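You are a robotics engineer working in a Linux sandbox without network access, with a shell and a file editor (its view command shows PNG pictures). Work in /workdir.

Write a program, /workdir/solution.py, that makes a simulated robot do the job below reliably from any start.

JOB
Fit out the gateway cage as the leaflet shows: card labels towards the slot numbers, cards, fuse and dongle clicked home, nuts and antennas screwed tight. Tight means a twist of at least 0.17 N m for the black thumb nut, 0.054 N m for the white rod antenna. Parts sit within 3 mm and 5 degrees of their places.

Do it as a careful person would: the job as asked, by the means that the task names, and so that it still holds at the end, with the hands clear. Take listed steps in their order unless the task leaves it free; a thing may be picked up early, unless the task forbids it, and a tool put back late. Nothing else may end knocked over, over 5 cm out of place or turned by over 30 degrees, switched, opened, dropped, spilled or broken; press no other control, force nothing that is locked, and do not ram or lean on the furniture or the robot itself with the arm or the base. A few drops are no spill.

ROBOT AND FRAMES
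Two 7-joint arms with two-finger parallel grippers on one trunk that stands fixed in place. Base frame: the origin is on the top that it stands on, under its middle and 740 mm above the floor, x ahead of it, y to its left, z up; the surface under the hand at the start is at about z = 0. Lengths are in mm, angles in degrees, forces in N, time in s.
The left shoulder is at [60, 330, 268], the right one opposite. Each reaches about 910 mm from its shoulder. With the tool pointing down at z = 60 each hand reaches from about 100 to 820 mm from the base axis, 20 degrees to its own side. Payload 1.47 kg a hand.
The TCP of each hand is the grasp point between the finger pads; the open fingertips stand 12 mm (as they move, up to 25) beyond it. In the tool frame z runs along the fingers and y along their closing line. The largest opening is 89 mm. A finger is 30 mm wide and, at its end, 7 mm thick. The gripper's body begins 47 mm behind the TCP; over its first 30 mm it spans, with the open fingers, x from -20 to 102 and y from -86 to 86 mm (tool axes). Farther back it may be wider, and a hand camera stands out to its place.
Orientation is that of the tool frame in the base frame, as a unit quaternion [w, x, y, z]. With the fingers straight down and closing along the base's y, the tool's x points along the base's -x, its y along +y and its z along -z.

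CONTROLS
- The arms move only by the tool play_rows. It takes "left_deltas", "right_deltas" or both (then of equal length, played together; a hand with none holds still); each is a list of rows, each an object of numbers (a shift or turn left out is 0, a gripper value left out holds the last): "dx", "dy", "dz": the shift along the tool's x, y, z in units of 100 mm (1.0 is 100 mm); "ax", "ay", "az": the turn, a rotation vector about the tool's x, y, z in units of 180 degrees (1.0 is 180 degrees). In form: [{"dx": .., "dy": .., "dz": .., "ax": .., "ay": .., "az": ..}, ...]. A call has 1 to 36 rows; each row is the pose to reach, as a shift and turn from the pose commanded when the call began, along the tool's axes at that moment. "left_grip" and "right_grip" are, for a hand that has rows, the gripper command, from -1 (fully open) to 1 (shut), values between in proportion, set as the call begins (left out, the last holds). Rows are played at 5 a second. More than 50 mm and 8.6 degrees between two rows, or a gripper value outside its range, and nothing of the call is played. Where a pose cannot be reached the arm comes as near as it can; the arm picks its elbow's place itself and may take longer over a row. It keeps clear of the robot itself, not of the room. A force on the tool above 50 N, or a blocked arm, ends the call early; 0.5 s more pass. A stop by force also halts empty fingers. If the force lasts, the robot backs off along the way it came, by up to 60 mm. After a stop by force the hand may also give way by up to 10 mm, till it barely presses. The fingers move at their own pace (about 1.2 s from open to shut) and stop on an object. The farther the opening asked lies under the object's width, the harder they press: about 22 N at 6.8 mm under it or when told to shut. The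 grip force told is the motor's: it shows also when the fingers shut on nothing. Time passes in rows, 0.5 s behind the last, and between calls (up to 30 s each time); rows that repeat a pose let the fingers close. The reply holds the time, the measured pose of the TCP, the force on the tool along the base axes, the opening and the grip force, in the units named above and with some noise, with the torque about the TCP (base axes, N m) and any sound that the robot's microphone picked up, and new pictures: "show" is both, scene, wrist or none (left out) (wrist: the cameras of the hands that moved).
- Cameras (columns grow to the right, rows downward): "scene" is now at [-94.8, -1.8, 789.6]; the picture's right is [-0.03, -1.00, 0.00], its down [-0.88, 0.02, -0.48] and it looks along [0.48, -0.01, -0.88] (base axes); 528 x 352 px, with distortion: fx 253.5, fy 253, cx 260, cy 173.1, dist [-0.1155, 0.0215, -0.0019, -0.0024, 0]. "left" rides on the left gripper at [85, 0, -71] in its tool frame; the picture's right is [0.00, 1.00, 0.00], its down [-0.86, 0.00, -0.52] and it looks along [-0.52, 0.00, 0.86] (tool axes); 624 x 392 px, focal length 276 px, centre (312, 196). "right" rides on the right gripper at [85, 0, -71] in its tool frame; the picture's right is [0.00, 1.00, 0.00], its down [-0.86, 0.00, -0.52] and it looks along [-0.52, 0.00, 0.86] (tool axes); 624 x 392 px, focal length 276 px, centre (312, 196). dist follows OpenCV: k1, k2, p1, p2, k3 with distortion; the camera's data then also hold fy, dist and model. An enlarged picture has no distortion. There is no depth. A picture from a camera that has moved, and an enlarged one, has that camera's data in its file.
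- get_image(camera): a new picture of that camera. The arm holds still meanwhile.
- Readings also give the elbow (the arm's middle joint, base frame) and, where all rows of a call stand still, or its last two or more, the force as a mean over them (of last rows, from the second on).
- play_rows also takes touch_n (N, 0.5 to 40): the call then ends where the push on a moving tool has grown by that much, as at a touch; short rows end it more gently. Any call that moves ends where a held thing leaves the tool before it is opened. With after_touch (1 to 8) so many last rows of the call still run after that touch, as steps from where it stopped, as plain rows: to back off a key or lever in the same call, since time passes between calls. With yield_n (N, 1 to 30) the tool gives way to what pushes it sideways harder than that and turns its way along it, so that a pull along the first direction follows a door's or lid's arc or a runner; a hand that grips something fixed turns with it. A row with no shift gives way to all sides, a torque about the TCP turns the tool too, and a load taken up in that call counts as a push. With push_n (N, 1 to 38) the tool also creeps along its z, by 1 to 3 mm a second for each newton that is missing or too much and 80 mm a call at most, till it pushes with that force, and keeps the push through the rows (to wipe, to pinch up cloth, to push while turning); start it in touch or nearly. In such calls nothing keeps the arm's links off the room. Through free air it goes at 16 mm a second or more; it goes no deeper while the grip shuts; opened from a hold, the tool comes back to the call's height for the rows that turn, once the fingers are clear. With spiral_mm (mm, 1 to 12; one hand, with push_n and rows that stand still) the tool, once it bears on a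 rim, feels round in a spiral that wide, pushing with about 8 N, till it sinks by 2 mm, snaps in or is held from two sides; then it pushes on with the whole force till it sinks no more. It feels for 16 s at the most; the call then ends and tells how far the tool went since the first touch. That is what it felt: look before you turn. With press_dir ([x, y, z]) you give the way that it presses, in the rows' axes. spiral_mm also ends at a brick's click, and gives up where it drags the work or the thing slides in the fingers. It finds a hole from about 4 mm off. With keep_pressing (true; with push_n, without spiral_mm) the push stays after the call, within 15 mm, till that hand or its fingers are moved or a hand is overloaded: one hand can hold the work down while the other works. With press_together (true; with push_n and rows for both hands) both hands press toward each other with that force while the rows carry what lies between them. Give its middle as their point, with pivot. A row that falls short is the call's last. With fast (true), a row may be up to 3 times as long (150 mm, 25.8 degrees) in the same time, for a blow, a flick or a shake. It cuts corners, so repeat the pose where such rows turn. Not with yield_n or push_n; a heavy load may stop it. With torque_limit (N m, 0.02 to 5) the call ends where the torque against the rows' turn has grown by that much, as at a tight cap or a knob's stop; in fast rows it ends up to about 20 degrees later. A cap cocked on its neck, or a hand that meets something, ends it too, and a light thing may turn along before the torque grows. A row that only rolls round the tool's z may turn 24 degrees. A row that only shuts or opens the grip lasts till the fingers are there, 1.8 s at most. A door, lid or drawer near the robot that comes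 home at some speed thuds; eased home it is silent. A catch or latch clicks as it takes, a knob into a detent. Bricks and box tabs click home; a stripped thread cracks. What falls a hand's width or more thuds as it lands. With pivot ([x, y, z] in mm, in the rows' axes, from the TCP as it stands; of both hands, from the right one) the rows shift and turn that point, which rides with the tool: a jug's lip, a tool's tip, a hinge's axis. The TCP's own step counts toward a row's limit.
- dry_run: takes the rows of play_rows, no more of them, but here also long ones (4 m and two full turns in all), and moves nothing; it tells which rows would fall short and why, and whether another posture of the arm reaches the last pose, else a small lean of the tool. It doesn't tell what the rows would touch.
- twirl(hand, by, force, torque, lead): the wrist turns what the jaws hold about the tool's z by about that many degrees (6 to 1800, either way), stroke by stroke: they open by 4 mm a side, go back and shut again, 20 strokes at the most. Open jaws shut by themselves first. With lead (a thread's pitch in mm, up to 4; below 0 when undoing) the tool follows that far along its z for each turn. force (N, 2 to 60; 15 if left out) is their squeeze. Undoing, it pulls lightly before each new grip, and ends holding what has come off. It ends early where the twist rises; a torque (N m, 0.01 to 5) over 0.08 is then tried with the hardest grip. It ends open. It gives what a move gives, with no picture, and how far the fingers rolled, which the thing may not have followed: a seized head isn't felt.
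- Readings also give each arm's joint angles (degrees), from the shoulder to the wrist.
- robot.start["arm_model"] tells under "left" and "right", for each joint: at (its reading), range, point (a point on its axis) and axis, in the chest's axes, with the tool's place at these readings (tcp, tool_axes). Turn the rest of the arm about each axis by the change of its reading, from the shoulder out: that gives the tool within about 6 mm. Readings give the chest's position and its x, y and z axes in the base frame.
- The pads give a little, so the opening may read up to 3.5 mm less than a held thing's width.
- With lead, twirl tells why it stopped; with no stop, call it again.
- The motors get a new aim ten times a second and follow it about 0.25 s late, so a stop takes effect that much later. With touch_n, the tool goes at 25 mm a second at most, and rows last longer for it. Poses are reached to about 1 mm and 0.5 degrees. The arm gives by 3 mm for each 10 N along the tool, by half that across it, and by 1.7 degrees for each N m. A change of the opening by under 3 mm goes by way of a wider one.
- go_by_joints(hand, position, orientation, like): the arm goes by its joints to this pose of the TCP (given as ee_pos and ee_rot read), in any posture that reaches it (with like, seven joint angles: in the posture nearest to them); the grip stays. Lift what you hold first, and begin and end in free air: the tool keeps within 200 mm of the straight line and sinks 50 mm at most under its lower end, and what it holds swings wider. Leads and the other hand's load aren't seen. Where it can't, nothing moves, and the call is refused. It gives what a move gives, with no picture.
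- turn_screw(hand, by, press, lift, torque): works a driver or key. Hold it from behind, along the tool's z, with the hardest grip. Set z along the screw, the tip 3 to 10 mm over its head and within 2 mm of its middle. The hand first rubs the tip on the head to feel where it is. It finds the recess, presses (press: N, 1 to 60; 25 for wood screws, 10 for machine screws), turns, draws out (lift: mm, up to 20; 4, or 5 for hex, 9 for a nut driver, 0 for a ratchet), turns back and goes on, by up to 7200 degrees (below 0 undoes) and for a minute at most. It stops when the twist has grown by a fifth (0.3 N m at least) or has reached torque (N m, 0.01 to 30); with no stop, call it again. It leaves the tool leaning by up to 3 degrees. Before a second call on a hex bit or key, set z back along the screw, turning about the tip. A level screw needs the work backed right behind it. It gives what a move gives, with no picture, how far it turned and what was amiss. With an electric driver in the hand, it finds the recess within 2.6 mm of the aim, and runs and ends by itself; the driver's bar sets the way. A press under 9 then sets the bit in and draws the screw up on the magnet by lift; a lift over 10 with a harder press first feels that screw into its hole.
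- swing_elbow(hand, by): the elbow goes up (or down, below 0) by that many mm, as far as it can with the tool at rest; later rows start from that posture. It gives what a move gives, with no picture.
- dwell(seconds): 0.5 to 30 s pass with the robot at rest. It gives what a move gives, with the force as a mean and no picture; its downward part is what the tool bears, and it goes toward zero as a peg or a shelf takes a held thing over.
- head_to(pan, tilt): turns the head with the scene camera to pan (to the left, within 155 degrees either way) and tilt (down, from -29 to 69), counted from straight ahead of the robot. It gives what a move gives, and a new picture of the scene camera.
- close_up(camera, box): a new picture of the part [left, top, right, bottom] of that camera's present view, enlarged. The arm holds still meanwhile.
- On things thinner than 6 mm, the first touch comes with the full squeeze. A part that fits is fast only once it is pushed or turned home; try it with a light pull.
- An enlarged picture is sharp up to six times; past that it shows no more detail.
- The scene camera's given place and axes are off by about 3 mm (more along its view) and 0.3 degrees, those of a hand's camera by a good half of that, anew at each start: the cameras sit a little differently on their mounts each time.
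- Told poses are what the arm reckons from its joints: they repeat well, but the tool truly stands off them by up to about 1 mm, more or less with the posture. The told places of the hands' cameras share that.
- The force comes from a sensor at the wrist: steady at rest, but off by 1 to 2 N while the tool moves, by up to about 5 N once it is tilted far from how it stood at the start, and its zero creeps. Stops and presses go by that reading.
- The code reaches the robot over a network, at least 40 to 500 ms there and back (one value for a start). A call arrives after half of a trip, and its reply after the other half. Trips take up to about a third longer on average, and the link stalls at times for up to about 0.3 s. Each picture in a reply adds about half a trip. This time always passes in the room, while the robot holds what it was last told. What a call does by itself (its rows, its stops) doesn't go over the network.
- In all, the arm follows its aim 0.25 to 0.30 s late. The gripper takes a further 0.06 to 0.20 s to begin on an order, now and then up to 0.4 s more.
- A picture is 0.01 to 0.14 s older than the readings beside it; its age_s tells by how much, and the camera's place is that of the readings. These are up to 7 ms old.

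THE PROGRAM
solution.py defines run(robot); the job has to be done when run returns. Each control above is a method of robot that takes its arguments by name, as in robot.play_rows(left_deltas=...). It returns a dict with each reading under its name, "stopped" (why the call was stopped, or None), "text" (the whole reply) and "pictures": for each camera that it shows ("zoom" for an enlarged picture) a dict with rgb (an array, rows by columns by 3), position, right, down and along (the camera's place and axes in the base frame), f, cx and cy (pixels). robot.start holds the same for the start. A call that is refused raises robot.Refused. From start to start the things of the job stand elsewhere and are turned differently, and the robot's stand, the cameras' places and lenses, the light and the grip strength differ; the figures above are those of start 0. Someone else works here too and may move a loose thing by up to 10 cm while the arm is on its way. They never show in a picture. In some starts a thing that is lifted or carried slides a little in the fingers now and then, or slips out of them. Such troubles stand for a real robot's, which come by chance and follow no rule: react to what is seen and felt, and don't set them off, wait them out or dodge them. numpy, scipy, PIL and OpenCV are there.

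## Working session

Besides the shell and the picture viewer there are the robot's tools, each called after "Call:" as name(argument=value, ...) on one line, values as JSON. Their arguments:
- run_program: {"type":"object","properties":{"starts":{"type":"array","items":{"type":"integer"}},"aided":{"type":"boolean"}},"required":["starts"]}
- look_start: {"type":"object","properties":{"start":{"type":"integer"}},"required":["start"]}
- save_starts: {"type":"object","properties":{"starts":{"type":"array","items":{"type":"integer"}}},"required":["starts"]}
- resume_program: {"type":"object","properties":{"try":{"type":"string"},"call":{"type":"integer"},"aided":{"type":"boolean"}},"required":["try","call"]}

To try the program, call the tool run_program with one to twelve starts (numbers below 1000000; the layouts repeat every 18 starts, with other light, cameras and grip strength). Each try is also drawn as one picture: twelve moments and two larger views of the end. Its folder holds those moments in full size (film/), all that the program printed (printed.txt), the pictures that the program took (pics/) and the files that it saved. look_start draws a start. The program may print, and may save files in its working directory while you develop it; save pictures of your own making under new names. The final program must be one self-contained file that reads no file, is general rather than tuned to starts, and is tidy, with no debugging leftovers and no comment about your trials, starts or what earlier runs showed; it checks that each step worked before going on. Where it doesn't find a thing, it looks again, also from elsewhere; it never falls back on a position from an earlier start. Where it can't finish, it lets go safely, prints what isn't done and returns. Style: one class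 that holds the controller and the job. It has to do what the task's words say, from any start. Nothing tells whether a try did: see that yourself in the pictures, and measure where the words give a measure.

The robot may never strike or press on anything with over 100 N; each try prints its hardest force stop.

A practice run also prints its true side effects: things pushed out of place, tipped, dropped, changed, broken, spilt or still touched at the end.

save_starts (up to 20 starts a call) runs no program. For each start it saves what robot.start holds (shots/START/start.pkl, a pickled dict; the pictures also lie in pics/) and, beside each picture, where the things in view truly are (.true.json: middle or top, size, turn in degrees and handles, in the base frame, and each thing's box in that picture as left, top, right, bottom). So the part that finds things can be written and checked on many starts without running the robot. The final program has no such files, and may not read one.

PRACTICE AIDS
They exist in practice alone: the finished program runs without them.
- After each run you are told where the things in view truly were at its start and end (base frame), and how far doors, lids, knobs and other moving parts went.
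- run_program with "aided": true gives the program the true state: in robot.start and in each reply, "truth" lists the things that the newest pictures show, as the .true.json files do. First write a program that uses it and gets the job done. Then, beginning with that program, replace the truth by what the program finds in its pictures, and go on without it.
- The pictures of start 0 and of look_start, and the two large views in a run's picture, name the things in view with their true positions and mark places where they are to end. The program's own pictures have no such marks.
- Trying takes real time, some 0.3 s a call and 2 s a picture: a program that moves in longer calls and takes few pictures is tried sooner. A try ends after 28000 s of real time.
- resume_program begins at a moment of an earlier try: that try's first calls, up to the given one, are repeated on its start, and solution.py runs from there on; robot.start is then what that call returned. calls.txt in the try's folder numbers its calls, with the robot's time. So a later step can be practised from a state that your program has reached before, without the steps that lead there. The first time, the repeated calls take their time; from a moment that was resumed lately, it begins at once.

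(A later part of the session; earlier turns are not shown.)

```bash
cd /workdir && cat src/00_head.py src/05_shapes.py src/07_views.py
```

```text
"""Fits out the gateway cage: fan, filter, seven cards, lock bar, nuts, fuse, dongle, antennas.

Every thing has a model of boxes and cylinders. The models are fitted to the edges in the hand
cameras' pictures, and the same models keep hands and arms clear of the room and of each other.
Poses are 4 x 4 matrices in the base frame (mm); angles are in degrees.
"""
import itertools
from types import SimpleNamespace as Record

import cv2
import numpy as np
from scipy.sparse.csgraph import dijkstra
from scipy.spatial import cKDTree
from scipy.spatial.transform import Rotation

X, Y, Z = 0, 1, 2
HANDS = ("left", "right")
OTHER = {"left": "right", "right": "left"}


# ---------------------------------------------------------------- geometry

def shift(x=0.0, y=0.0, z=0.0):
    x, y, z = np.broadcast_arrays(x, y, z)
    pose = np.tile(np.eye(4), x.shape + (1, 1))
    pose[..., :3, 3] = np.stack([x, y, z], -1)
    return pose


def turn(axis, degrees):
    angle = np.radians(degrees)
    i, j = (axis + 1) % 3, (axis + 2) % 3
    pose = np.tile(np.eye(4), np.shape(angle) + (1, 1))
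    pose[..., i, i] = pose[..., j, j] = np.cos(angle)
    pose[..., j, i] = np.sin(angle)
    pose[..., i, j] = -np.sin(angle)
    return pose


def twist(step):
    """The pose of a shift and a rotation vector (radians)."""
    step = np.asarray(step, float)
    pose = shift(*np.moveaxis(step[..., :3], -1, 0))
    pose[..., :3, :3] = Rotation.from_rotvec(step[..., 3:]).as_matrix()
    return pose


def untwist(pose):
    return np.concatenate([pose[..., :3, 3], Rotation.from_matrix(pose[..., :3, :3]).as_rotvec()], -1)


def inv(pose):
    return np.linalg.inv(pose)


def norm(vectors):
    return np.linalg.norm(vectors, axis=-1)


def unit(vectors):
    return vectors / np.maximum(norm(vectors), 1e-9)[..., None]


def dot(a, b):
    return np.einsum("...i,...i->...", a, b)


def rotated(pose, vectors):
    return vectors @ np.swapaxes(pose[..., :3, :3], -1, -2)


def placed(pose, points):
    return rotated(pose, points) + pose[..., None, :3, 3]


def apart(a, b):
    """Distance and angle between two poses."""
    step = untwist(inv(a) @ b)
    return norm(step[..., :3]), np.degrees(norm(step[..., 3:]))


def boxes(*spans):
    """Boxes from (x0, x1, y0, y1, z0, z1); each is 3 x 5: three axes, centre, half size."""
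    spans = np.array(spans, float).reshape(-1, 3, 2)
    out = np.zeros((len(spans), 3, 5))
    out[..., :3] = np.eye(3)
    out[..., 3] = spans.mean(-1)
    out[..., 4] = abs(spans[..., 1] - spans[..., 0]) / 2
    return out


def moved(pose, solid):
    out = pose[..., None, :3, :3] @ solid
    out[..., 3] += pose[..., None, :3, 3]
    out[..., 4] = solid[..., 4]
    return out


def joined(solids):
    return np.concatenate(list(solids) or [boxes()], -3)


def gap(many, fixed, reach=30.0):
    """Clearance, capped at reach, between each set of boxes in many and the fixed boxes."""
    fixed = np.broadcast_to(fixed, (len(many),) + fixed.shape[-3:])
    wide_a, wide_b = (dot(abs(s[..., :3]), s[..., None, :, 4]) for s in (many, fixed))
    near = True
    for axis in (X, Y, Z):
        offset = abs(many[:, :, None, axis, 3] - fixed[:, None, :, axis, 3])
        near = near & (offset < wide_a[:, :, None, axis] + wide_b[:, None, :, axis] + reach)
    which, i, j = np.nonzero(near)
    a, b = many[which, i], fixed[which, j]
    relative = np.swapaxes(a[..., :3], 1, 2) @ np.concatenate([b[..., :3], b[..., 3:4] - a[..., 3:4]], -1)
    r, t, half_a, half_b = relative[..., :3], relative[..., 3], a[..., 4], b[..., 4]
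    size, nxt, prv = abs(r), [1, 2, 0], [2, 0, 1]
    faces_a = abs(t) - half_a - dot(size, half_b[:, None])
    faces_b = abs((t[:, None] @ r)[:, 0]) - half_b - (half_a[:, None] @ size)[:, 0]
    edges = (abs(t[:, prv, None] * r[:, nxt] - t[:, nxt, None] * r[:, prv])
             - half_a[:, nxt, None] * size[:, prv] - half_a[:, prv, None] * size[:, nxt]
             - half_b[:, None, nxt] * size[..., prv] - half_b[:, None, prv] * size[..., nxt])
    edges = np.where(size < 0.999, edges / np.sqrt(np.maximum(1 - r * r, 1e-6)), -np.inf)
    out = np.full(len(many), float(reach))
    np.minimum.at(out, which, np.concatenate([faces_a, faces_b, edges.reshape(-1, 9)], 1).max(1))
    return out


def hidden(eye, points, solid):
    """Whether a box lies between the eye and each of the points."""
    if not len(solid):
        return np.zeros(points.shape[:-1], bool)
    axes = np.swapaxes(solid[..., :3], 1, 2)
    start = dot(axes, (eye - solid[..., 3])[:, None]).T.astype(np.float32)
    half = solid[..., 4].T.astype(np.float32)
    rays = (points - eye).astype(np.float32)
    enter, leave = 0.0, 1.0
    for axis in (X, Y, Z):
        pace = 1 / (rays @ axes[:, axis].T.astype(np.float32) + np.float32(1e-12))
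        middle, spread = -start[axis] * pace, half[axis] * abs(pace)
        enter, leave = np.maximum(enter, middle - spread), np.minimum(leave, middle + spread)
    return (enter < leave).any(-1)


# ---------------------------------------------------------------- the robot's own shape

JOINT_AXES = (Z, Y, Z, Y, Z, Y, Z)
JOINT_OFFSETS = np.array([[0, 0, 0], [0, 0, 0], [0, 0, 293], [52.5, 0, 0],
                          [-77.5, 0, 342.5], [0, 0, 0], [-76, 0, 97]])
FLANGE_TO_TCP = shift(z=149.8) @ turn(Z, 180)
LINKS = (boxes((-62, 62, -125, 125, -70, 62)),
         boxes((-55, 55, -120, 120, 0, 130), (-55, 55, -65, 65, 130, 220)),
         boxes((-50, 102, -90, 90, -80, 50)),
         boxes((-115, 45, -95, 95, -45, 90), (-122, -33, -48, 48, 90, 230)),
         boxes((-42, 42, -80, 80, -120, 42)),
         boxes((-118, 40, -45, 45, -45, 45), (-118, -35, -42, 42, 45, 97)))
COLUMN = boxes((-66, 66, -66, 66, -268, -70), (-125, -60, -35, 35, -268, -200))
MAST = boxes((-130, 30, -40, 40, 0, 900), (-52, 52, -52, 52, 0, 90), (-40, 72, -36, 36, 90, 200))
PARKED = {"left": np.array([8.0, -32, 0, 72, 0, 115, 0]), "right": np.array([-25.0, -32, 0, 72, 0, 115, 0])}
HAND_CAMERA = shift(85, 0, -71) @ turn(Y, -31.15) @ turn(Z, 90)
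WIDE_OPEN = 89.0


def fingertip(opening):
    """How far the fingertips stand beyond the TCP; the fingers swing on 55 mm links."""
    return np.sqrt(55.0 ** 2 - (opening / 2 - 9) ** 2) - 30.5


def finger_boxes(opening):
    y, tip = opening / 2, fingertip(opening)
    knuckle = 56 + 0.34 * opening
    one = boxes((-16, 16, y, y + 7, tip - 42, tip), (-9, 9, y + 7, y + 14, tip - 42, tip - 10),
                (-16, 16, y + 2, y + 20, tip - 66, tip - 40), (-10, 10, y + 18, knuckle, -90, tip - 47))
    return joined([one, moved(turn(Z, 180), one)])


def hand_boxes(opening):
    return joined([finger_boxes(opening),
                   boxes((-27, 27, -55, 55, -80, -46), (-38, 38, -54, 54, -150, -80),
                         (-62, -35, -22, 22, -122, -79), (70, 112, -15, 15, -101, -63),
                         (35, 90, -8, 8, -130, -85))])


# ---------------------------------------------------------------- models of the things

def block(colour, x, y, z, rounded=0.0, solid=True):
    """A box; a single number stands for a span as far to both sides."""
    spans = np.array([(-s, s) if np.isscalar(s) else sorted(s) for s in (x, y, z)], float)
    return Record(colour=colour, spans=spans, rounded=rounded, solid=solid, rod=False)


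def rod(colour, radius, z, x=0.0, y=0.0, solid=True):
    """A cylinder along z."""
    spans = np.array([(x - radius, x + radius), (y - radius, y + radius), z], float)
    return Record(colour=colour, spans=spans, rounded=0.0, solid=solid, rod=True)


def spread(half, step):
    count = int(2 * half / step + 0.41)
    return half * (2 * np.arange(count) + 1 - count) / max(count, 1)


def piece_edges(piece, step):
    """Points along a piece's edges: place, direction, both face normals, radius of rounding."""
    centre, half, axes = piece.spans.mean(1), np.diff(piece.spans)[:, 0] / 2, np.eye(3)
    if piece.rod:
        for angle in spread(np.pi, min(step / round(half[X] + 0.21), 0.8)):
            radial = np.array([np.cos(angle), np.sin(angle), 0])
            for end in (axes[Z], -axes[Z])[:1 + (half[Z] > 1.2)]:
                yield centre + half[X] * radial + half[Z] * end, np.cross(end, radial), end, radial, 0.0
        for along, sign in itertools.product(spread(half[Z], step), (-1, 1)):
            yield centre + along * axes[Z], sign * axes[Z], np.zeros(3), np.zeros(3), half[X]
        return
    half = half - piece.rounded
    for k, first, second in itertools.product((X, Y, Z), (-1, 1), (-1, 1)):
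        a, b = first * axes[(k + 1) % 3], second * axes[(k + 2) % 3]
        for along in spread(half[k], step):
            yield centre + (a + b) * half + along * axes[k], np.cross(a, b), a, b, piece.rounded


def piece_faces(piece, step):
    """Points on a piece's faces with their normals."""
    centre, half, axes = piece.spans.mean(1), np.diff(piece.spans)[:, 0] / 2, np.eye(3)
    for k, sign in itertools.product((X, Y, Z), (-1, 1)):
        i, j = (k + 1) % 3, (k + 2) % 3
        for a, b in itertools.product(spread(half[i], step), spread(half[j], step)):
            point, normal = sign * half[k] * axes[k] + a * axes[i] + b * axes[j], sign * axes[k]
            if piece.rod and k != Z:
                normal = unit(point * [1, 1, 0])
                point = half[X] * normal + point * axes[Z]
            if not (piece.rod and k == Z and np.hypot(a, b) > 0.9 * half[X]):
                yield centre + point, normal


def model(step, *pieces):
    """Edge points, face points and boxes of a thing; pieces with no colour are only in the way."""
    seen = [piece for piece in pieces if piece.colour]
    edges = [(*edge, COLOURS.index(piece.colour)) for piece in seen for edge in piece_edges(piece, step)]
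    faces = [(*face, COLOURS.index(piece.colour)) for piece in seen for face in piece_faces(piece, 2 * step)]
    bodies = [piece for piece in pieces if piece.solid]
    solid = boxes(*[piece.spans for piece in bodies])
    opaque = solid.copy()
    for box, piece in zip(opaque, bodies):
        box[:, 4] = box[:, 4] * ([0.7, 0.7, 1] if piece.rod else 1) - 0.3 - 0.35 * piece.rounded
    low, high = (solid[..., 3] - solid[..., 4]).min(0), (solid[..., 3] + solid[..., 4]).max(0)
    return Record(edges=Record(**dict(zip(("point", "along", "face_a", "face_b", "radius", "colour"),
                                          map(np.array, zip(*edges))))),
                  faces=Record(**dict(zip(("point", "normal", "colour"), map(np.array, zip(*faces))))),
                  solid=solid, opaque=opaque, centre=(low + high) / 2, radius=norm(high - low) / 2)


# ---------------------------------------------------------------- pictures

def camera_pose(picture):
    pose = shift(*picture["position"])
    axes = np.column_stack([picture["right"], picture["down"], picture["along"]])
    pose[:3, :3] = Rotation.from_matrix(axes).as_matrix()
    return pose


def pixels_at(image, uv):
    """Interpolated pixel values at a list of picture points."""
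    count = len(uv)
    grid = np.resize(uv.astype(np.float32), (count // 1024 + 1, 1024, 2))
    values = cv2.remap(image, grid, None, cv2.INTER_LINEAR, borderMode=cv2.BORDER_REPLICATE)
    return values.reshape((-1,) + image.shape[2:])[:count]


def make_view(picture, pose, gains, blockers):
    """A picture with its colour classes and its edge points, each listed once for either side."""
    image = cv2.GaussianBlur(picture["rgb"].astype(np.float32), (0, 0), 0.9)
    gx, gy = (cv2.Scharr(image, cv2.CV_32F, *order, scale=1 / 32) for order in ((1, 0), (0, 1)))
    xx, yy, xy = dot(gx, gx), dot(gy, gy), dot(gx, gy)
    strength = np.sqrt((xx + yy + np.hypot(xx - yy, 2 * xy)) / 6)
    rows, columns = np.nonzero(strength[2:-2, 2:-2] > 1.2 + 3.5 * np.percentile(strength[::4, ::4], 25))
    at = (rows + 2, columns + 2)
    angle = np.arctan2(2 * xy[at], xx[at] - yy[at]) / 2
    uv, normal = np.column_stack(at[::-1]), np.column_stack([np.cos(angle), np.sin(angle)])
    here, before, after = strength[at], pixels_at(strength, uv - normal), pixels_at(strength, uv + normal)
    crest = (here > before) & (here >= after)
    offset = (after - before)[crest] / (2 * (2 * here - before - after)[crest])
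    uv, normal = uv[crest] + offset[:, None] * normal[crest], normal[crest]
    uv, normal = np.vstack([uv, uv]), np.vstack([normal, -normal])
    image = balanced(image, gains)
    inside, outside = pixels_at(image, uv - 2 * normal), pixels_at(image, uv + 2 * normal)
    return Record(pose=pose, eye=pose[:3, 3], f=picture["f"], centre=np.array([picture["cx"], picture["cy"]]) - 0.5,
                  size=np.array(image.shape[1::-1]), image=image, colours=colour_bits(image), blockers=blockers,
                  edges=np.column_stack([uv, EDGE_TURN * normal]), edge_colours=edge_bits(inside, outside))


def project(view, points):
    """Picture points, depths, and whether they fall inside the picture."""
    local = (points - view.eye) @ view.pose[:3, :3]
    depth = np.maximum(local[..., Z], 1.0)
    uv = view.centre + view.f * local[..., :2] / depth[..., None]
    return uv, depth, ((uv > 3) & (uv < view.size - 4)).all(-1) & (depth > 20)


def in_the_way(eye, centre, radius, solid):
    """Those boxes that may hide part of a ball from the eye."""
    grown = solid[..., 4] + radius
    start, end = (dot(np.swapaxes(solid[..., :3], 1, 2), (point - solid[..., 3])[:, None]) for point in (eye, centre))
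    pace = 1 / (end - start + 1e-12)
    enter, leave = (-start * pace - grown * abs(pace)).max(1), (-start * pace + grown * abs(pace)).min(1)
    return solid[np.maximum(enter, 0) < np.minimum(leave, 1)]


def outline(shape, pose, eye, others):
    """Edge points of a model that an eye sees, with their outward normals, in the model's frame."""
    edges, back = shape.edges, inv(pose)
    local_eye = placed(back, eye[None])[0]
    sight = unit(local_eye - edges.point)
    front_a, front_b = dot(sight, edges.face_a) > 0, dot(sight, edges.face_b) > 0
    outward = unit(np.cross(edges.along, sight))
    outward[dot(outward, edges.face_a + edges.face_b) < 0] *= -1
    shown = np.where(edges.radius > 0, (front_a != front_b) | ~edges.face_a.any(1), front_a | front_b)
    index = np.flatnonzero(shown & (abs(dot(sight, edges.along)) < 0.97))
    points = edges.point[index] + edges.radius[index, None] * outward[index]
    others = in_the_way(eye, placed(pose, shape.centre[None])[0], shape.radius, others)
    free = ~hidden(local_eye, points, joined([shape.opaque, moved(back, others)]))
    return index[free], points[free], outward[index[free]]


def evidence(shape, views, around=None, reach=0.0):
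    """The edge points of the views that have a model's colours, ready for look-up."""
    rows = [np.full((1, 4), -1e6)]
    for number, view in enumerate(views):
        near = True
        if around is not None:
            uv, depth, _ = project(view, around)
            near = norm(view.edges[:, :2] - uv) < 1.6 * view.f * reach / depth
        for colour in np.unique(shape.edges.colour):
            chosen = near & (view.edge_colours >> colour & 1 > 0)
            rows.append(view.edges[chosen] + [SHEET * number, SHEET * colour, 0, 0])
    return Record(views=views, tree=cKDTree(np.vstack(rows), balanced_tree=False, compact_nodes=False))


def sightings(shape, pose, views, others, most):
    """The model's edge points that show in the views, as flat arrays."""
    rows, middle = [], placed(pose, shape.centre[None])[0]
    for number, view in enumerate(views):
        uv, depth, _ = project(view, middle)
        if (abs(uv - view.size / 2) < view.size / 2 + view.f * shape.radius / depth).all():
            index, points, outward = outline(shape, pose, view.eye, joined([others, view.blockers]))
            inside = project(view, placed(pose, points))[2]
            rows.append((np.full(inside.sum(), number), index[inside], points[inside], outward[inside]))
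    if sum(len(row[0]) for row in rows) < 12:
        return None
    number, index, points, outward = map(np.concatenate, zip(*rows))
    keep = np.random.default_rng(0).permutation(len(number))[:most]
    number, index = number[keep], index[keep]
    return Record(view=number, index=index, point=points[keep], outward=outward[keep], total=len(points),
                  sheet=SHEET * np.column_stack([number, shape.edges.colour[index]]),
                  camera=np.array([view.pose for view in views])[number],
                  f=np.array([view.f for view in views])[number],
                  centre=np.array([view.centre for view in views])[number])


def misfit(seen, pose, tree, reach):
    """How far out the nearest like edge lies from each sighted point (mm), and mm per pixel."""
    local = ((placed(pose, seen.point) - seen.camera[:, :3, 3])[:, None] @ seen.camera[:, :3, :3])[:, 0]
    normal = (rotated(pose, seen.outward)[:, None] @ seen.camera[:, :3, :2])[:, 0]
    depth = np.maximum(local[:, Z], 1.0)
    uv = seen.sheet + seen.centre + seen.f[:, None] * local[:, :2] / depth[:, None]
    pixel, normal = depth * norm(normal) / seen.f, unit(normal)
    distance, nearest = tree.query(np.column_stack([uv, EDGE_TURN * normal]),
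                                   distance_upper_bound=6 + reach / np.median(pixel))
    found = tree.data[np.minimum(nearest, tree.n - 1)]
    across = dot(found[:, :2] - uv, normal)
    beside = norm(found[:, :2] - uv - across[:, None] * normal)
    alike = (np.isfinite(distance) & (dot(found[:, 2:], normal) > 0.87 * EDGE_TURN)
             & (beside < 2 + 0.6 * reach / pixel))
    return np.where(alike, across * pixel, 1e3), pixel


def fit(shape, pose, proof, others, slack, scales=(4, 2, 1, 0.4), most=700, prior=None):
    """Moves a model onto the edges in the views, from coarse to fine scales (mm).

    slack is how far it may stand from prior along and about its own axes (mm, degrees).
    """
    prior = pose if prior is None else prior
    stiffness = np.diag(1 / (np.array(slack, float) * np.repeat([1, np.pi / 180], 3)) ** 2)
    seen, seen_at = None, None
    for scale in scales:
        if seen is None or np.hypot(*apart(seen_at, pose)) > 3:
            seen, seen_at = sightings(shape, pose, proof.views, others, most), pose
        if seen is None:
            return Record(pose=pose, score=0.0, total=0, doubt=np.array(slack, float))
        slopes = np.column_stack([seen.outward, np.cross(seen.point, seen.outward)])
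        for _ in range(6):
            error, pixel = misfit(seen, pose, proof.tree, 2.5 * scale)
            width = np.maximum(scale, 0.7 * pixel)
            weight = np.exp(-0.5 * (error / (1.3 * width)) ** 2) / width ** 2 * min(1, 100 / len(error))
            curvature = slopes.T @ (weight[:, None] * slopes) + stiffness
            pull = slopes.T @ (weight * error) - stiffness @ untwist(inv(prior) @ pose)
            damping = np.diag(np.repeat([1, shape.radius ** 2], 3)) * 0.05 / scale ** 2
            step = np.linalg.solve(curvature + damping, pull)
            pose = pose @ twist(step)
            if norm(step[:3]) + shape.radius * norm(step[3:]) < 0.1 * scale:
                break
    error, pixel = misfit(seen, pose, proof.tree, 1.0)
    match = np.exp(-0.5 * (error / np.maximum(max(scales[-1], 0.5), 0.7 * pixel)) ** 2)
    doubt = np.sqrt(np.diag(np.linalg.inv(curvature))) * np.repeat([1, 180 / np.pi], 3)
    return Record(pose=pose, score=match.mean(), total=seen.total, doubt=doubt, seen=seen, match=match, error=error)
```

```bash
cd /workdir && cat src/20_motion.py; cat dev/e2.py; cat mk2.py
```

```text
    # ------------------------------------------------------------ controller

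    def call(self, control, **arguments):
        reply = getattr(self.robot, control)(**arguments)
        self.state = {**self.state, **reply}
        return reply

    def tool(self, hand):
        w, x, y, z = self.state[hand + "_ee_rot"]
        pose = shift(*self.state[hand + "_ee_pos"])
        pose[:3, :3] = Rotation.from_quat([x, y, z, w]).as_matrix()
        return pose

    def joints(self, hand):
        return np.array(self.state[hand + "_joint angles"], float)

    def opening(self, hand):
        return float(np.clip(self.state[hand + "_gripper_width"], 0, WIDE_OPEN))

    def force(self, hand):
        return np.array(self.state[hand + "_wrist_force"], float)

    def play(self, hand, steps, opening=None, **options):
        """Plays steps (shift, rotation vector in radians) from the commanded pose."""
        scale = [100, 100, 100, np.pi, np.pi, np.pi]
        options[hand + "_deltas"] = [dict(zip(("dx", "dy", "dz", "ax", "ay", "az"), step.tolist()))
                                     for step in np.asarray(steps) / scale]
        if opening is not None:
            options[hand + "_grip"] = float(np.clip(1 - 2 * opening / WIDE_OPEN, -1, 1))
        return self.call("play_rows", **options)

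    def glide(self, hand, goal, pace=35.0, rest=0, **options):
        """Moves the tool in a straight line, pace mm a row, then stands still for rest rows."""
        step = untwist(inv(self.tool(hand)) @ goal)
        count = max(1, np.ceil(norm(step[:3]) / pace), np.ceil(np.degrees(norm(step[3:])) / 7))
        count = int(min(count, 36 - rest))
        shares = np.minimum(np.arange(1, count + rest + 1) / count, 1)
        return self.play(hand, shares[:, None] * step, **options)

    def grip(self, hand, opening):
        return self.play(hand, np.zeros((2, 6)), opening)

    # ------------------------------------------------------------ arm postures and paths

    def link_poses(self, hand, joints):
        """Poses of the seven links and of the tool."""
        arm = self.arms[hand]
        pose, poses = shift(*arm.shoulder), []
        for i, axis in enumerate(JOINT_AXES):
            pose = pose @ shift(*JOINT_OFFSETS[i]) @ turn(axis, arm.signs[i] * joints[..., i])
            poses.append(pose)
        return poses + [pose @ FLANGE_TO_TCP]

    def postures(self, hand, goals):
        """Joint angles and their strain for tool poses, one set for each of several elbow places."""
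        arm = self.arms[hand]
        swivel = np.radians([0, -15, 15, -35, 35, -60, 60, -90, 90])
        flange = (goals @ inv(FLANGE_TO_TCP))[..., None, :3, :]
        upper, fore, (out, _, up) = JOINT_OFFSETS[2] + JOINT_OFFSETS[3], JOINT_OFFSETS[4], JOINT_OFFSETS[6]
        straight = np.arctan2(upper[X], upper[Z]) - np.arctan2(fore[X], fore[Z])
        hub = flange[..., 3] - up * flange[..., Z] - arm.shoulder + np.zeros((len(swivel), 3))
        wrist = hub
        for _ in range(12):
            bend = (dot(wrist, wrist) - upper @ upper - fore @ fore) / (2 * norm(upper) * norm(fore))
            q4 = np.arccos(np.clip(bend, -1, 1)) + straight
            ahead = upper[X] + fore[X] * np.cos(q4) + fore[Z] * np.sin(q4)
            above = upper[Z] - fore[X] * np.sin(q4) + fore[Z] * np.cos(q4)
            level = wrist[..., X] ** 2 + wrist[..., Y] ** 2 - (ahead * np.sin(swivel)) ** 2
            radius = np.sqrt(np.maximum(level, 0))
            q1 = np.arctan2(wrist[..., Y], wrist[..., X]) - np.arctan2(ahead * np.sin(swivel), radius)
            q2 = np.arctan2(radius, wrist[..., Z]) - np.arctan2(ahead * np.cos(swivel), above)
            rows = [flange[..., i, :3] for i in (X, Y, Z)]
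            for axis, angle in zip(JOINT_AXES, (q1, q2, swivel, q4)):
                i, j, cos, sin = (axis + 1) % 3, (axis + 2) % 3, np.cos(angle)[..., None], np.sin(angle)[..., None]
                rows[i], rows[j] = cos * rows[i] + sin * rows[j], cos * rows[j] - sin * rows[i]
            q7 = np.arctan2(rows[Z][..., Y], -rows[Z][..., X])
            offset = np.cos(q7)[..., None] * flange[..., X] - np.sin(q7)[..., None] * flange[..., Y]
            miss = hub - out * offset - wrist
            wrist = wrist + 0.8 * miss
        q5 = np.arctan2(rows[Y][..., Z], rows[X][..., Z])
        q6 = np.arccos(np.clip(rows[Z][..., Z], -1, 1))
        joints = np.degrees(np.stack(np.broadcast_arrays(q1, q2, swivel, q4, q5, q6, q7), -1)) * arm.signs
        joints = (joints + 180) % 360 - 180
        spare = np.minimum(joints - arm.limits[:, 0], arm.limits[:, 1] - joints).min(-1)
        strain = (20 * swivel ** 2 + 0.02 * np.maximum(35 - spare, 0) ** 2 + 2 * q5 ** 2
                  + 0.03 * np.maximum(joints[..., 3] - 140, 0) ** 2
                  + 150 * np.maximum(0.6 - np.sin(q6), 0) ** 2)
        usable = ((norm(miss) < 1) & (level > 60 ** 2) & (spare > 7) & (np.sin(q6) > 0.25)
                  & (abs(joints[..., 0]) < 125) & (joints[..., 3] > 40) & (joints[..., 3] < 163))
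        return joints, np.where(usable, strain, np.inf)

    def load_boxes(self, hand):
        """The hand with what it holds, in the tool's frame."""
        held = self.held[hand]
        own = hand_boxes(self.opening(hand))
        return joined([own, moved(held.mount, held.thing.shape.solid)]) if held else own

    def arm_boxes(self, hand, joints, load):
        poses = self.link_poses(hand, joints)
        return joined([moved(pose, link) for pose, link in zip(poses, LINKS)]), moved(poses[-1], load)

    def surroundings(self, without=()):
        """Boxes of the room, the robot's stand and every known thing that no hand holds."""
        skipped = list(without) + [held.thing for held in self.held.values() if held]
        return joined([self.room] + [moved(thing.pose, thing.shape.solid) for thing in self.things
                                     if thing.pose is not None and not any(thing is s for s in skipped)])

    def leeway(self, hand, joints, load, obstacles, partner=None):
        """Room to spare for the links and for the loaded hand in each posture."""
        other = OTHER[hand]
        if partner is None:
            partner = joined(self.arm_boxes(other, self.joints(other), self.load_boxes(other)))
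        links, tool = self.arm_boxes(hand, joints, load)
        around = joined([obstacles, partner])
        for_links = np.minimum(gap(links[:, 2:], around), gap(links[:, 6:], links[:, :3]) + 10) - 12
        return for_links, np.minimum(gap(tool, around), gap(tool, links[:, :6]) - 5)

    def choose(self, hand, chains, penalty=0.0, load=None, margin=10.0, obstacles=None, partner=None):
        """The best chain of tool poses that one posture can follow, or None.

        The hand has to be free by margin at a chain's first pose, the links at all of them.
        """
        if not len(chains):
            return None
        load = self.load_boxes(hand) if load is None else load
        obstacles = self.surroundings() if obstacles is None else obstacles
        joints, strain = self.postures(hand, chains)
        way = abs(joints[:, 0] - self.joints(hand)).max(-1)
        cost = strain.max(1) + 0.04 * way + np.reshape(penalty, (-1, 1))
        cost[(abs(np.diff(joints, axis=1)) > 70).any((1, 3))] = np.inf
        order = np.argsort(cost, axis=None)[:min(np.isfinite(cost).sum(), 1500)]
        for first in range(0, len(order), 50):
            chain, branch = np.unravel_index(order[first:first + 50], cost.shape)
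            tried = joints[chain, :, branch]
            for_links, for_hand = (room.reshape(tried.shape[:2]) for room in
                                   self.leeway(hand, tried.reshape(-1, 7), load, obstacles, partner))
            for k in np.flatnonzero((for_links.min(1) > 0) & (for_hand[:, 0] > margin))[:1]:
                return Record(hand=hand, index=chain[k], poses=chains[chain[k]], joints=tried[k],
                              cost=cost[chain[k], branch[k]])
        return None

    def route(self, hand, goal):
        """Postures on a free way to the goal posture, each reached by plain joint motion."""
        start, load, obstacles = self.joints(hand), self.load_boxes(hand), self.surroundings()
        ends = np.array([start, goal])
        ends_links, ends_hand = self.leeway(hand, ends, load, obstacles)
        tools = self.link_poses(hand, ends)[-1]

        def free(a, b):
            joints = np.linspace(a, b, int(abs(a - b).max() / 3) + 3)
            for_links, for_hand = self.leeway(hand, joints, load, obstacles)
            from_ends = abs(joints[:, None] - ends).max(-1)
            path = self.link_poses(hand, joints)[-1][:, :3, 3]
            return ((for_links > np.minimum((ends_links - 4 + 0.1 * from_ends).min(1), 0)).all()
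                    and (for_hand > np.minimum((np.minimum(ends_hand - 1, 10) + 0.4 * from_ends).min(1), 22)).all()
                    and norm(path - np.linspace(path[0], path[-1], len(path))).max() < 180
                    and path[:, Z].min() > min(path[0, Z], path[-1, Z]) - 40)

        if free(start, goal):
            return [goal]
        lifted, strain = self.postures(hand, shift(z=np.array([50, 110, 180]))[:, None] @ tools)
        nearest = np.argmin(abs(lifted - ends[:, None]).sum(-1) + strain, -1)
        lifted = np.take_along_axis(lifted, nearest[..., None, None], 2).reshape(-1, 7)
        blends = self.random.dirichlet([1, 1, 0.8], 50) @ np.array([start, goal, PARKED[hand]])
        blends[20:] += self.random.normal(0, 15, (30, 7))
        limits = self.arms[hand].limits
        nodes = np.vstack([ends, np.clip(np.vstack([lifted, PARKED[hand], blends]), limits[:, 0] + 6, limits[:, 1] - 6)])
        usable = np.minimum(*self.leeway(hand, nodes, load, obstacles)) > 5
        nodes = nodes[usable | (np.arange(len(nodes)) < 2)]
        lengths, checked = norm(nodes[:, None] - nodes) + 40, set()
        for _ in range(400):
            before = dijkstra(lengths, indices=0, return_predecessors=True)[1]
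            if before[1] < 0:
                break
            path = [1]
            while path[0]:
                path.insert(0, before[path[0]])
            for leg in zip(path, path[1:]):
                if leg not in checked and not free(*nodes[list(leg)]):
                    lengths[leg] = lengths[leg[::-1]] = np.inf
                    break
                checked.add(leg)
            else:
                return list(nodes[path[1:]])
        raise RuntimeError(f"no free way for the {hand} arm")

    def travel(self, hand, goal):
        """Brings the arm into a posture through free air."""
        for _ in range(4):
            if abs(self.joints(hand) - goal).max() < 0.3:
                return
            try:
                for joints in self.route(hand, goal):
                    pose = self.link_poses(hand, joints)[-1]
                    x, y, z, w = Rotation.from_matrix(pose[:3, :3]).as_quat().tolist()
                    reply = self.call("go_by_joints", hand=hand, position=pose[:3, 3].tolist(),
                                      orientation=[w, x, y, z], like=joints.tolist())
                    if reply["stopped"]:
                        raise RuntimeError(f"the {hand} arm was stopped on its way: {reply['stopped']}")
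                return
            except self.robot.Refused as refusal:
                self.say(f"a move was refused: {refusal}")
                self.detour(hand, goal)
        raise RuntimeError(f"the {hand} arm can't take the posture")

    def detour(self, hand, goal):
        """Goes part of the way, a little higher, after a refused move."""
        for _ in range(6):
            between = self.random.dirichlet([4, 2, 1]) @ np.array([self.joints(hand), goal, PARKED[hand]])
            if min(self.leeway(hand, between[None], self.load_boxes(hand), self.surroundings())) > 10:
                return self.travel(hand, between)

    def park(self, hand):
        if abs(self.joints(hand) - PARKED[hand])[:6].max() > 8:
            self.travel(hand, np.append(PARKED[hand][:6], np.clip(self.joints(hand)[6], -120, 120)))
import pickle,time
class Dev:
    def __init__(self, robot):
        self.robot=robot; self.state=dict(robot.start); self.random=np.random.default_rng(1)
        self.arms={}
        for h in HANDS:
            m=robot.start['arm_model'][h]; s=np.sign(m['axis'][0][2])
            self.arms[h]=Record(shoulder=np.add(m['point'][0],robot.start['chest position']),limits=np.array(m['range']),signs=np.array([s,1,s,1,s,1,s]))
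        self.held=dict.fromkeys(HANDS); self.things=[]; self.log=[]
    def say(s,t): print(t)
#MOTION
    def view_chains(s,eye,target,offs=(0,12)):
        d=unit(np.asarray(target,float)-eye); base=shift(*eye); base[:3,:3]=Rotation.align_vectors([d],[[0,0,1]])[0].as_matrix()
        return np.array([base@turn(Z,r)@turn(X,-o)@inv(HAND_CAMERA) for r in range(0,360,30) for o in offs])[:,None]
    def rec(s,tag,h,r):
        p=r['pictures']; p=p.get('zoom') or p[h]
        s.log.append((tag,h,{k:v for k,v in s.state.items() if k not in('pictures','arm_model','text')},p))
def run(robot):
    d=Dev(robot); t0=time.time()
    T=robot.start['truth']; bar=[t for t in T if t['name']=='lock bar'][0]['centre']
    ox,oy=round((bar[0]-264)/50)*50,round((bar[1]-225)/50)*50
    d.room=joined([boxes((-900,900,-1200,1200,-50,0),(745+ox,900,-1200,1200,0,1500),(-900,900,636+oy,1200,0,1500),(130,750,-1200,1200,0,105),(-100,750,-1200,-400,0,105),(150+ox,900,-1500,-800+oy,0,1500)),MAST,
        moved(shift(545+ox,-60+oy,0)@turn(Y,-54),boxes((0,297,-210,210,-60,0)))]+[moved(shift(*d.arms[h].shoulder),COLUMN) for h in HANDS])
    for h in HANDS: d.park(h)
    for pan in (28,-28):
        d.rec('room','scene',d.call('head_to',pan=pan,tilt=60))
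    truth={}
    def note():
        for t in d.state.get('truth') or []: truth[(t['name'],tuple(np.round((np.array(t['centre'])+.5)/20)))]=t
    def go(h,eye,tg,offs):
        c=d.choose(h,d.view_chains(np.array(eye,float),tg,offs),margin=20)
        if c is None or c.cost>35: return False
        d.travel(h,c.joints[0]); e=abs(d.joints(h)-c.joints[0]).max()
        if e>20: print('dev',d.joints(h),c.joints[0].round())
        return True
    ys=np.linspace(-600,440,8)+oy
    for h in HANDS:
        mine=[y for y in ys if (y>0)==(h=='left')]
        for i,y in enumerate(mine):
            for x in (200,360,520)[::1-2*(i%2)]:
                if go(h,[x+ox,y,340],[x+ox,y,0],(0,)): d.rec('survey',h,d.call('get_image',camera=h)); note()
                else: print('skip',x,round(y),end=';')
        for y in ([560,700] if h=='left' else [-560,-700]):
            if -700+oy<y<480+oy and go(h,[60,y,340],[60,y,0],(0,)): d.rec('survey',h,d.call('get_image',camera=h)); note()
        c=np.array([t for t in T if t['name']=='gateway cage'][0]['centre'])
        ch=d.choose(h,np.array([shift(c[0],c[1],235)@turn(Z,a)@turn(X,180) for a in range(0,360,30)])[:,None])
        for a in (-135,-45,45,135):
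            d.travel(h,np.append(ch.joints[0][:6],a)); d.rec('cal',h,d.call('close_up',camera=h,box=[72,0,552,302]))
        for b in ([50,220,290,371],[334,220,574,371]): d.rec('finger',h,d.call('close_up',camera=h,box=b))
        d.park(h)
    print('survey',d.state['time'],round(time.time()-t0))
    things=list(truth.values())
    for h in HANDS:
        for t in sorted(things,key=lambda t:t['centre'][1]):
            c=np.array(t['centre']); near=norm(c[:2]-[60,330*np.sign(c[1])])<170 and abs(c[1])<330
            if ((c[1]>0)!=near)!=(h=='left') or t['name']=='gateway cage': continue
            a0=d.random.uniform(0,360); size=norm(np.array(t['size']))/2+15
            for k in range(3):
                for tilt,da in ((28,0),(20,30),(20,-30),(8,0)):
                    v=(turn(Z,a0+120*k+da)@turn(Y,tilt))[:3,2]
                    if go(h,c+v*260,c,(0,8)):
                        P=(inv(d.tool(h)@HAND_CAMERA)@np.r_[c,1])[:3]; uv=np.array([312,196])+275.5*P[:2]/P[2]
                        hh=np.clip(275.5*size/P[2],40,196); w=hh*624/392; u=np.clip(uv[0],w,624-w); v=np.clip(uv[1],hh,392-hh)
                        d.rec((t['name'],tuple(c)),h,d.call('close_up',camera=h,box=[int(u-w),int(v-hh),int(u+w),int(v+hh)])); break
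        d.park(h)
    print('end',d.state['time'],round(time.time()-t0),len(things),round(time.process_time()))
    pickle.dump((robot.start,d.log),open('log.pkl','wb'))
s=open('/workdir/src/00_head.py').read()+open('/workdir/dev/e2.py').read().replace('#MOTION',open('/workdir/src/20_motion.py').read())
open('/workdir/solution.py','w').write(s)
```

```bash
cd /workdir && cat dev/lib0.py dev/t2.py dev/vu.py dev/mock.py dev/mkdata.py mont.py; nproc; free -g; df -h . | tail -1
```

```text
import pickle,time,sys,copy
sys.path.insert(0,'/workdir')
from mont import mont
for f in ('00_head','05_shapes','07_views'): exec(open(f'/workdir/src/{f}.py').read())
np.set_printoptions(precision=2,suppress=True,linewidth=170)
COLOURS=['any'];EDGE_TURN=10.;SHEET=2000.
balanced=lambda im,g:im
colour_bits=lambda im:None
edge_bits=lambda a,b:np.ones(len(a),int)
def load(s): return pickle.load(open(f'/workdir/data/{s}.pkl','rb'))
def mkv(p,cor=np.eye(4),fing=True):
    C=camera_pose(p)@cor; b=moved(camera_pose(p)@inv(HAND_CAMERA),finger_boxes(89)) if fing else boxes(); b[...,4]+=1.5
    v=make_view(p,C,None,b); v.rgb=p['rgb']; v.hand=p['hand']; return v
def overlay(v,items,others=boxes(),crop=None,size=400):
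    im=v.rgb
    if crop is not None:
        uv,d,_=project(v,np.asarray(crop[0],float)); r=v.f*crop[1]/d; k=size/(2*r); o=uv-r; W=(size,size)
    else: k=size/392;o=np.zeros(2);W=(int(624*k),size)
    im=cv2.warpAffine(im,np.array([[k,0,-o[0]*k],[0,k,-o[1]*k]]),W,flags=cv2.INTER_CUBIC)
    im=(255*(im/255.)**.8).astype(np.uint8)
    for sh,pose in items:
        i,P,m=outline(sh,pose,v.eye,joined([others,v.blockers]))
        for u in (project(v,placed(pose,P))[0]-o)*k:
            if abs(u).max()<3000: cv2.circle(im,(int(u[0]*16),int(u[1]*16)),12,(255,0,255),-1,cv2.LINE_AA,4)
    return im
A='any'
def params(pcs): return np.concatenate([np.r_[p.spans[:2].mean(1),np.diff(p.spans[0])/2,0,p.spans[2]] if p.rod else p.spans.ravel() for p in pcs])
def setp(pcs,x):
    out=[]
    for p,v in zip(pcs,x.reshape(-1,6)):
        q=copy.copy(p); q.spans=np.array([[v[0]-v[2],v[0]+v[2]],[v[1]-v[2],v[1]+v[2]],v[4:]]) if p.rod else v.reshape(3,2); out.append(q)
    return out
def shapejac(pcs,step,seen):
    """d(outward shift)/d(params)"""
    own=np.concatenate([np.full(len(list(piece_edges(p,step))),i) for i,p in enumerate(pcs) if p.colour])[seen.index]
    e=model(step,*pcs).edges; J=np.zeros((len(own),len(pcs),6)); m=seen.outward; r=np.arange(len(own))
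    fa,fb=e.face_a[seen.index],e.face_b[seen.index]; isrod=np.array([p.rod for p in pcs])[own]; f=fa+fb
    B=np.stack([m*(f<-.5),m*(f>.5)],-1).reshape(-1,6)
    Rr=np.c_[m[:,0],m[:,1],np.where(fa.any(1),dot(fb,m),1),0*r,m[:,2]*(fa[:,2]<-.5),m[:,2]*(fa[:,2]>.5)]
    J[r,own]=np.where(isrod[:,None],Rr,B); return J.reshape(len(own),-1)
def tune(pcs,step,cases,scales=(2,1,1,.5,.3,.3),quiet=False,minscore=0):
    """cases: list of [pose,views,slack]"""
    for sc in scales:
        sh=model(step,*pcs); n=6*len(pcs); H=np.eye(n)*.5/sc**2; g=np.zeros(n); S=[]
        for c in cases:
            if len(c)<4: c+= [evidence(sh,c[1],placed(c[0],sh.centre[None])[0],sh.radius+10),c[0]]
            r=fit(sh,c[0],c[3],boxes(),c[2],(sc*2,sc),3000,c[4]); c[0]=r.pose; S.append(r.score)
            if r.score<=minscore: continue
            Jp=np.c_[r.seen.outward,np.cross(r.seen.point,r.seen.outward)]; Js=shapejac(pcs,step,r.seen)
            e,_=misfit(r.seen,r.pose,c[3].tree,2.5*sc); w=np.exp(-.5*(e/sc/1.3)**2)/sc**2
            Hp=Jp.T@(w[:,None]*Jp)+np.diag(1/(np.array(c[2])*np.repeat([1,np.pi/180],3))**2)*len(e)/100; Hs=Js.T@(w[:,None]*Jp)
            H+=Js.T@(w[:,None]*Js)-Hs@np.linalg.solve(Hp,Hs.T); g+=Js.T@(w*e)
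        pcs=setp(pcs,params(pcs)+np.linalg.solve(H,g))
    if not quiet:
        print('scores',np.array(S))
        sd=np.sqrt(1/np.diag(H)).reshape(-1,6)
        for p,v,s in zip(pcs,params(pcs).reshape(-1,6),sd): print('rod' if p.rod else 'box',' '.join('%7.1f%s'%(a,'?' if b>.08 else ' ') for a,b in zip(v,s)))
    return pcs
from lib0 import *
D=load(1);ims=[]
fing=model(1.5,*[block(A,16,(s*44.5,s*51),(-27,12),rounded=0) for s in(-1,1)])
for p in D['finger'][:2]:
    v=mkv(p,fing=False); ims.append(overlay(v,[(fing,v.pose@inv(HAND_CAMERA))]))
pcs=[block(A,(s*110,s*116),62,(0,80)) for s in(-1,1)]+[block(A,110,(s*50,s*57),(0,80)) for s in(-1,1)]+[rod(A,3,(80,102),s*113,-48) for s in(-1,1)]
pcs+=[block(A,(x+3.2,x+20.8),(s*46,s*50),(77,78)) for s in(-1,1) for x in range(-50,90,24)]
cage=model(3,*pcs)
for p in D['cal'][:2]:
    ims.append(overlay(mkv(p),[(cage,shift(336,-160,0)@turn(Z,-90))]))
mont(ims,'/workdir/v/a.png',2,1)
import pickle,numpy as np,cv2,sys
sys.path.insert(0,'/workdir')
from mont import mont
def pic(l):
    p=l[2]['pictures']; return p.get('zoom') or p[l[1]]
def proj(p,P):
    d=np.asarray(P,float)-p['position']
    z=d@p['along'];x=d@p['right']/z;y=d@p['down']/z
    if 'dist' in p:
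        k1,k2,p1,p2,k3=p['dist'];r=x*x+y*y;s=1+k1*r+k2*r*r
        x,y=x*s+2*p1*x*y+p2*(r+2*x*x),y*s+p1*(r+2*y*y)+2*p2*x*y
    return np.stack([p['cx']+p['f']*x,p['cy']+p.get('fy',p['f'])*y],-1)
def ortho(p,O,U,V,w,h,grid=0):
    """picture resampled on the plane O+u*U+v*V"""
    u,v=np.meshgrid(np.arange(w),np.arange(h))
    P=np.asarray(O,float)+u[...,None]*np.asarray(U)+v[...,None]*np.asarray(V)
    uv=proj(p,P).astype(np.float32)
    d=P-p['position']; uv[(d@p['along'])/np.linalg.norm(d,axis=-1)<.5]=-9
    return cv2.remap(p['rgb'],uv[...,0],uv[...,1],cv2.INTER_CUBIC)
def gridded(im,u0,v0,du,dv,step):
    im=im.copy();o=im.copy();h,w=im.shape[:2]
    for k in range(-300,300):
        u=int(round((k*step-u0)/du));v=int(round((k*step-v0)/dv))
        if 0<=u<w: cv2.line(o,(u,0),(u,h),(255,255,0),1); cv2.putText(im,str(k*step),(u+1,10),0,.3,(255,0,255));cv2.putText(o,str(k*step),(u+1,10),0,.3,(255,0,255))
        if 0<=v<h: cv2.line(o,(0,v),(w,v),(255,255,0),1); cv2.putText(im,str(k*step),(0,v-1),0,.3,(255,0,255));cv2.putText(o,str(k*step),(0,v-1),0,.3,(255,0,255))
    return cv2.addWeighted(im,.75,o,.25,0)
import pickle,sys,json,os,traceback
sys.path.insert(0,'/workdir')
import solution as S
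from solution import *
np.set_printoptions(precision=1,suppress=True,linewidth=170)
class Mock:
    class Refused(Exception): pass
    def __init__(s,n):
        s.start=pickle.load(open(f'/workdir/shots/{n}/start.pkl','rb')); s.start['truth']=json.load(open(f'/workdir/shots/{n}/pics/000_scene.true.json'))['things']; s.n=0
    def go_by_joints(s,hand,position,orientation,like):
        s.n+=1; return {hand+'_ee_pos':position,hand+'_ee_rot':orientation,hand+'_joint angles':like,'stopped':None}
    def head_to(s,**k): return {'pictures':s.start['pictures']}
    get_image=close_up=head_to
os.chdir('/tmp')
for n in map(int,sys.argv[1:]):
    m=Mock(n)
    try: run(m); print(n,'moves',m.n)
    except RuntimeError as e:
        tb=e.__traceback__
        while tb.tb_next: tb=tb.tb_next
        L=tb.tb_frame.f_locals; print(n,e,L['ends'],L['ends_links'],L['ends_hand'],L['tools'][:,:3,3],len(L['nodes']))
import pickle,json,glob,os,numpy as np
from PIL import Image
os.makedirs('data',exist_ok=True)
def ld(f):
    p=json.load(open(f[:-4]+'.json'));p={k:(np.array(v) if isinstance(v,list) else v) for k,v in p.items()};p['rgb']=np.array(Image.open(f).convert('RGB'));return p
for s in range(18):
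    run=sorted(glob.glob(f'runs/009_start{s}')+glob.glob(f'runs/01[01]_start{s}'))[-1]
    D=dict(start=pickle.load(open(f'shots/{s}/start.pkl','rb')),room=[],survey=[],cal=[],finger=[],close=[]);T=[]
    for c in ('scene','left','right'): T+=json.load(open(f'shots/{s}/pics/000_{c}.true.json'))['things']
    if os.path.exists(run+'/log.pkl'):
        for tag,h,st,p in pickle.load(open(run+'/log.pkl','rb'))[1]:
            T+=st.pop('truth',[]); p=dict(p,hand=h,state=st,tag=tag); D[tag if isinstance(tag,str) else 'close'].append(p)
    else:
        h=None;n=0
        for f in sorted(glob.glob(run+'/pics/*.png'))[3:]:
            k=f.split('_')[-1][:-4];p=ld(f)
            if k=='scene': D['room'].append(p)
            elif k!='zoom': h=k;n=0;D['survey'].append(dict(p,hand=h))
            else:
                n+=1;D['cal' if n<5 else 'finger' if n<7 else 'close'].append(dict(p,hand=h if n<7 else 'left',tag=None))
    U=[]
    for t in T:
        if 'size' not in t: print(s,t); continue
        if not any(u['name']==t['name'] and np.abs(np.subtract(u['centre'],t['centre'])).max()<4 for u in U): U.append(t)
    D['truth']=U; print(s,len(U),[len(D[k]) for k in ('survey','cal','finger','close')],[(t['name'],t['centre'],t['tilt']) for t in U if ('fuse' in t['name'] and s in(7,11)) or ('nut' in t['name'] and s==14) or ('antenna' in t['name'] and s==8)])
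    pickle.dump(D,open(f'data/{s}.pkl','wb'))
import sys
from PIL import Image, ImageDraw
def mont(files,out,cols=3,scale=1.0,labels=None):
    ims=[Image.open(f).convert('RGB') if isinstance(f,str) else Image.fromarray(f) for f in files]
    ims=[i.resize((int(i.width*scale),int(i.height*scale)),Image.LANCZOS) for i in ims]
    w=max(i.width for i in ims);h=max(i.height for i in ims)
    rows=(len(ims)+cols-1)//cols
    M=Image.new('RGB',(w*cols,h*rows))
    for k,i in enumerate(ims):
        M.paste(i,(w*(k%cols),h*(k//cols)))
        ImageDraw.Draw(M).text((w*(k%cols)+3,h*(k//cols)+3),str(labels[k]) if labels else (files[k][-28:] if isinstance(files[k],str) else str(k)),fill=(255,255,0))
    M.save(out)
if __name__=='__main__':
    mont(sys.argv[4:],sys.argv[1],int(sys.argv[2]),float(sys.argv[3]))
2
               total        used        free      shared  buff/cache   available
Mem:               3           0           2           0           1           3
Swap:              0           0           0
/dev/vda        252G  4.0G   78G   5% /
```

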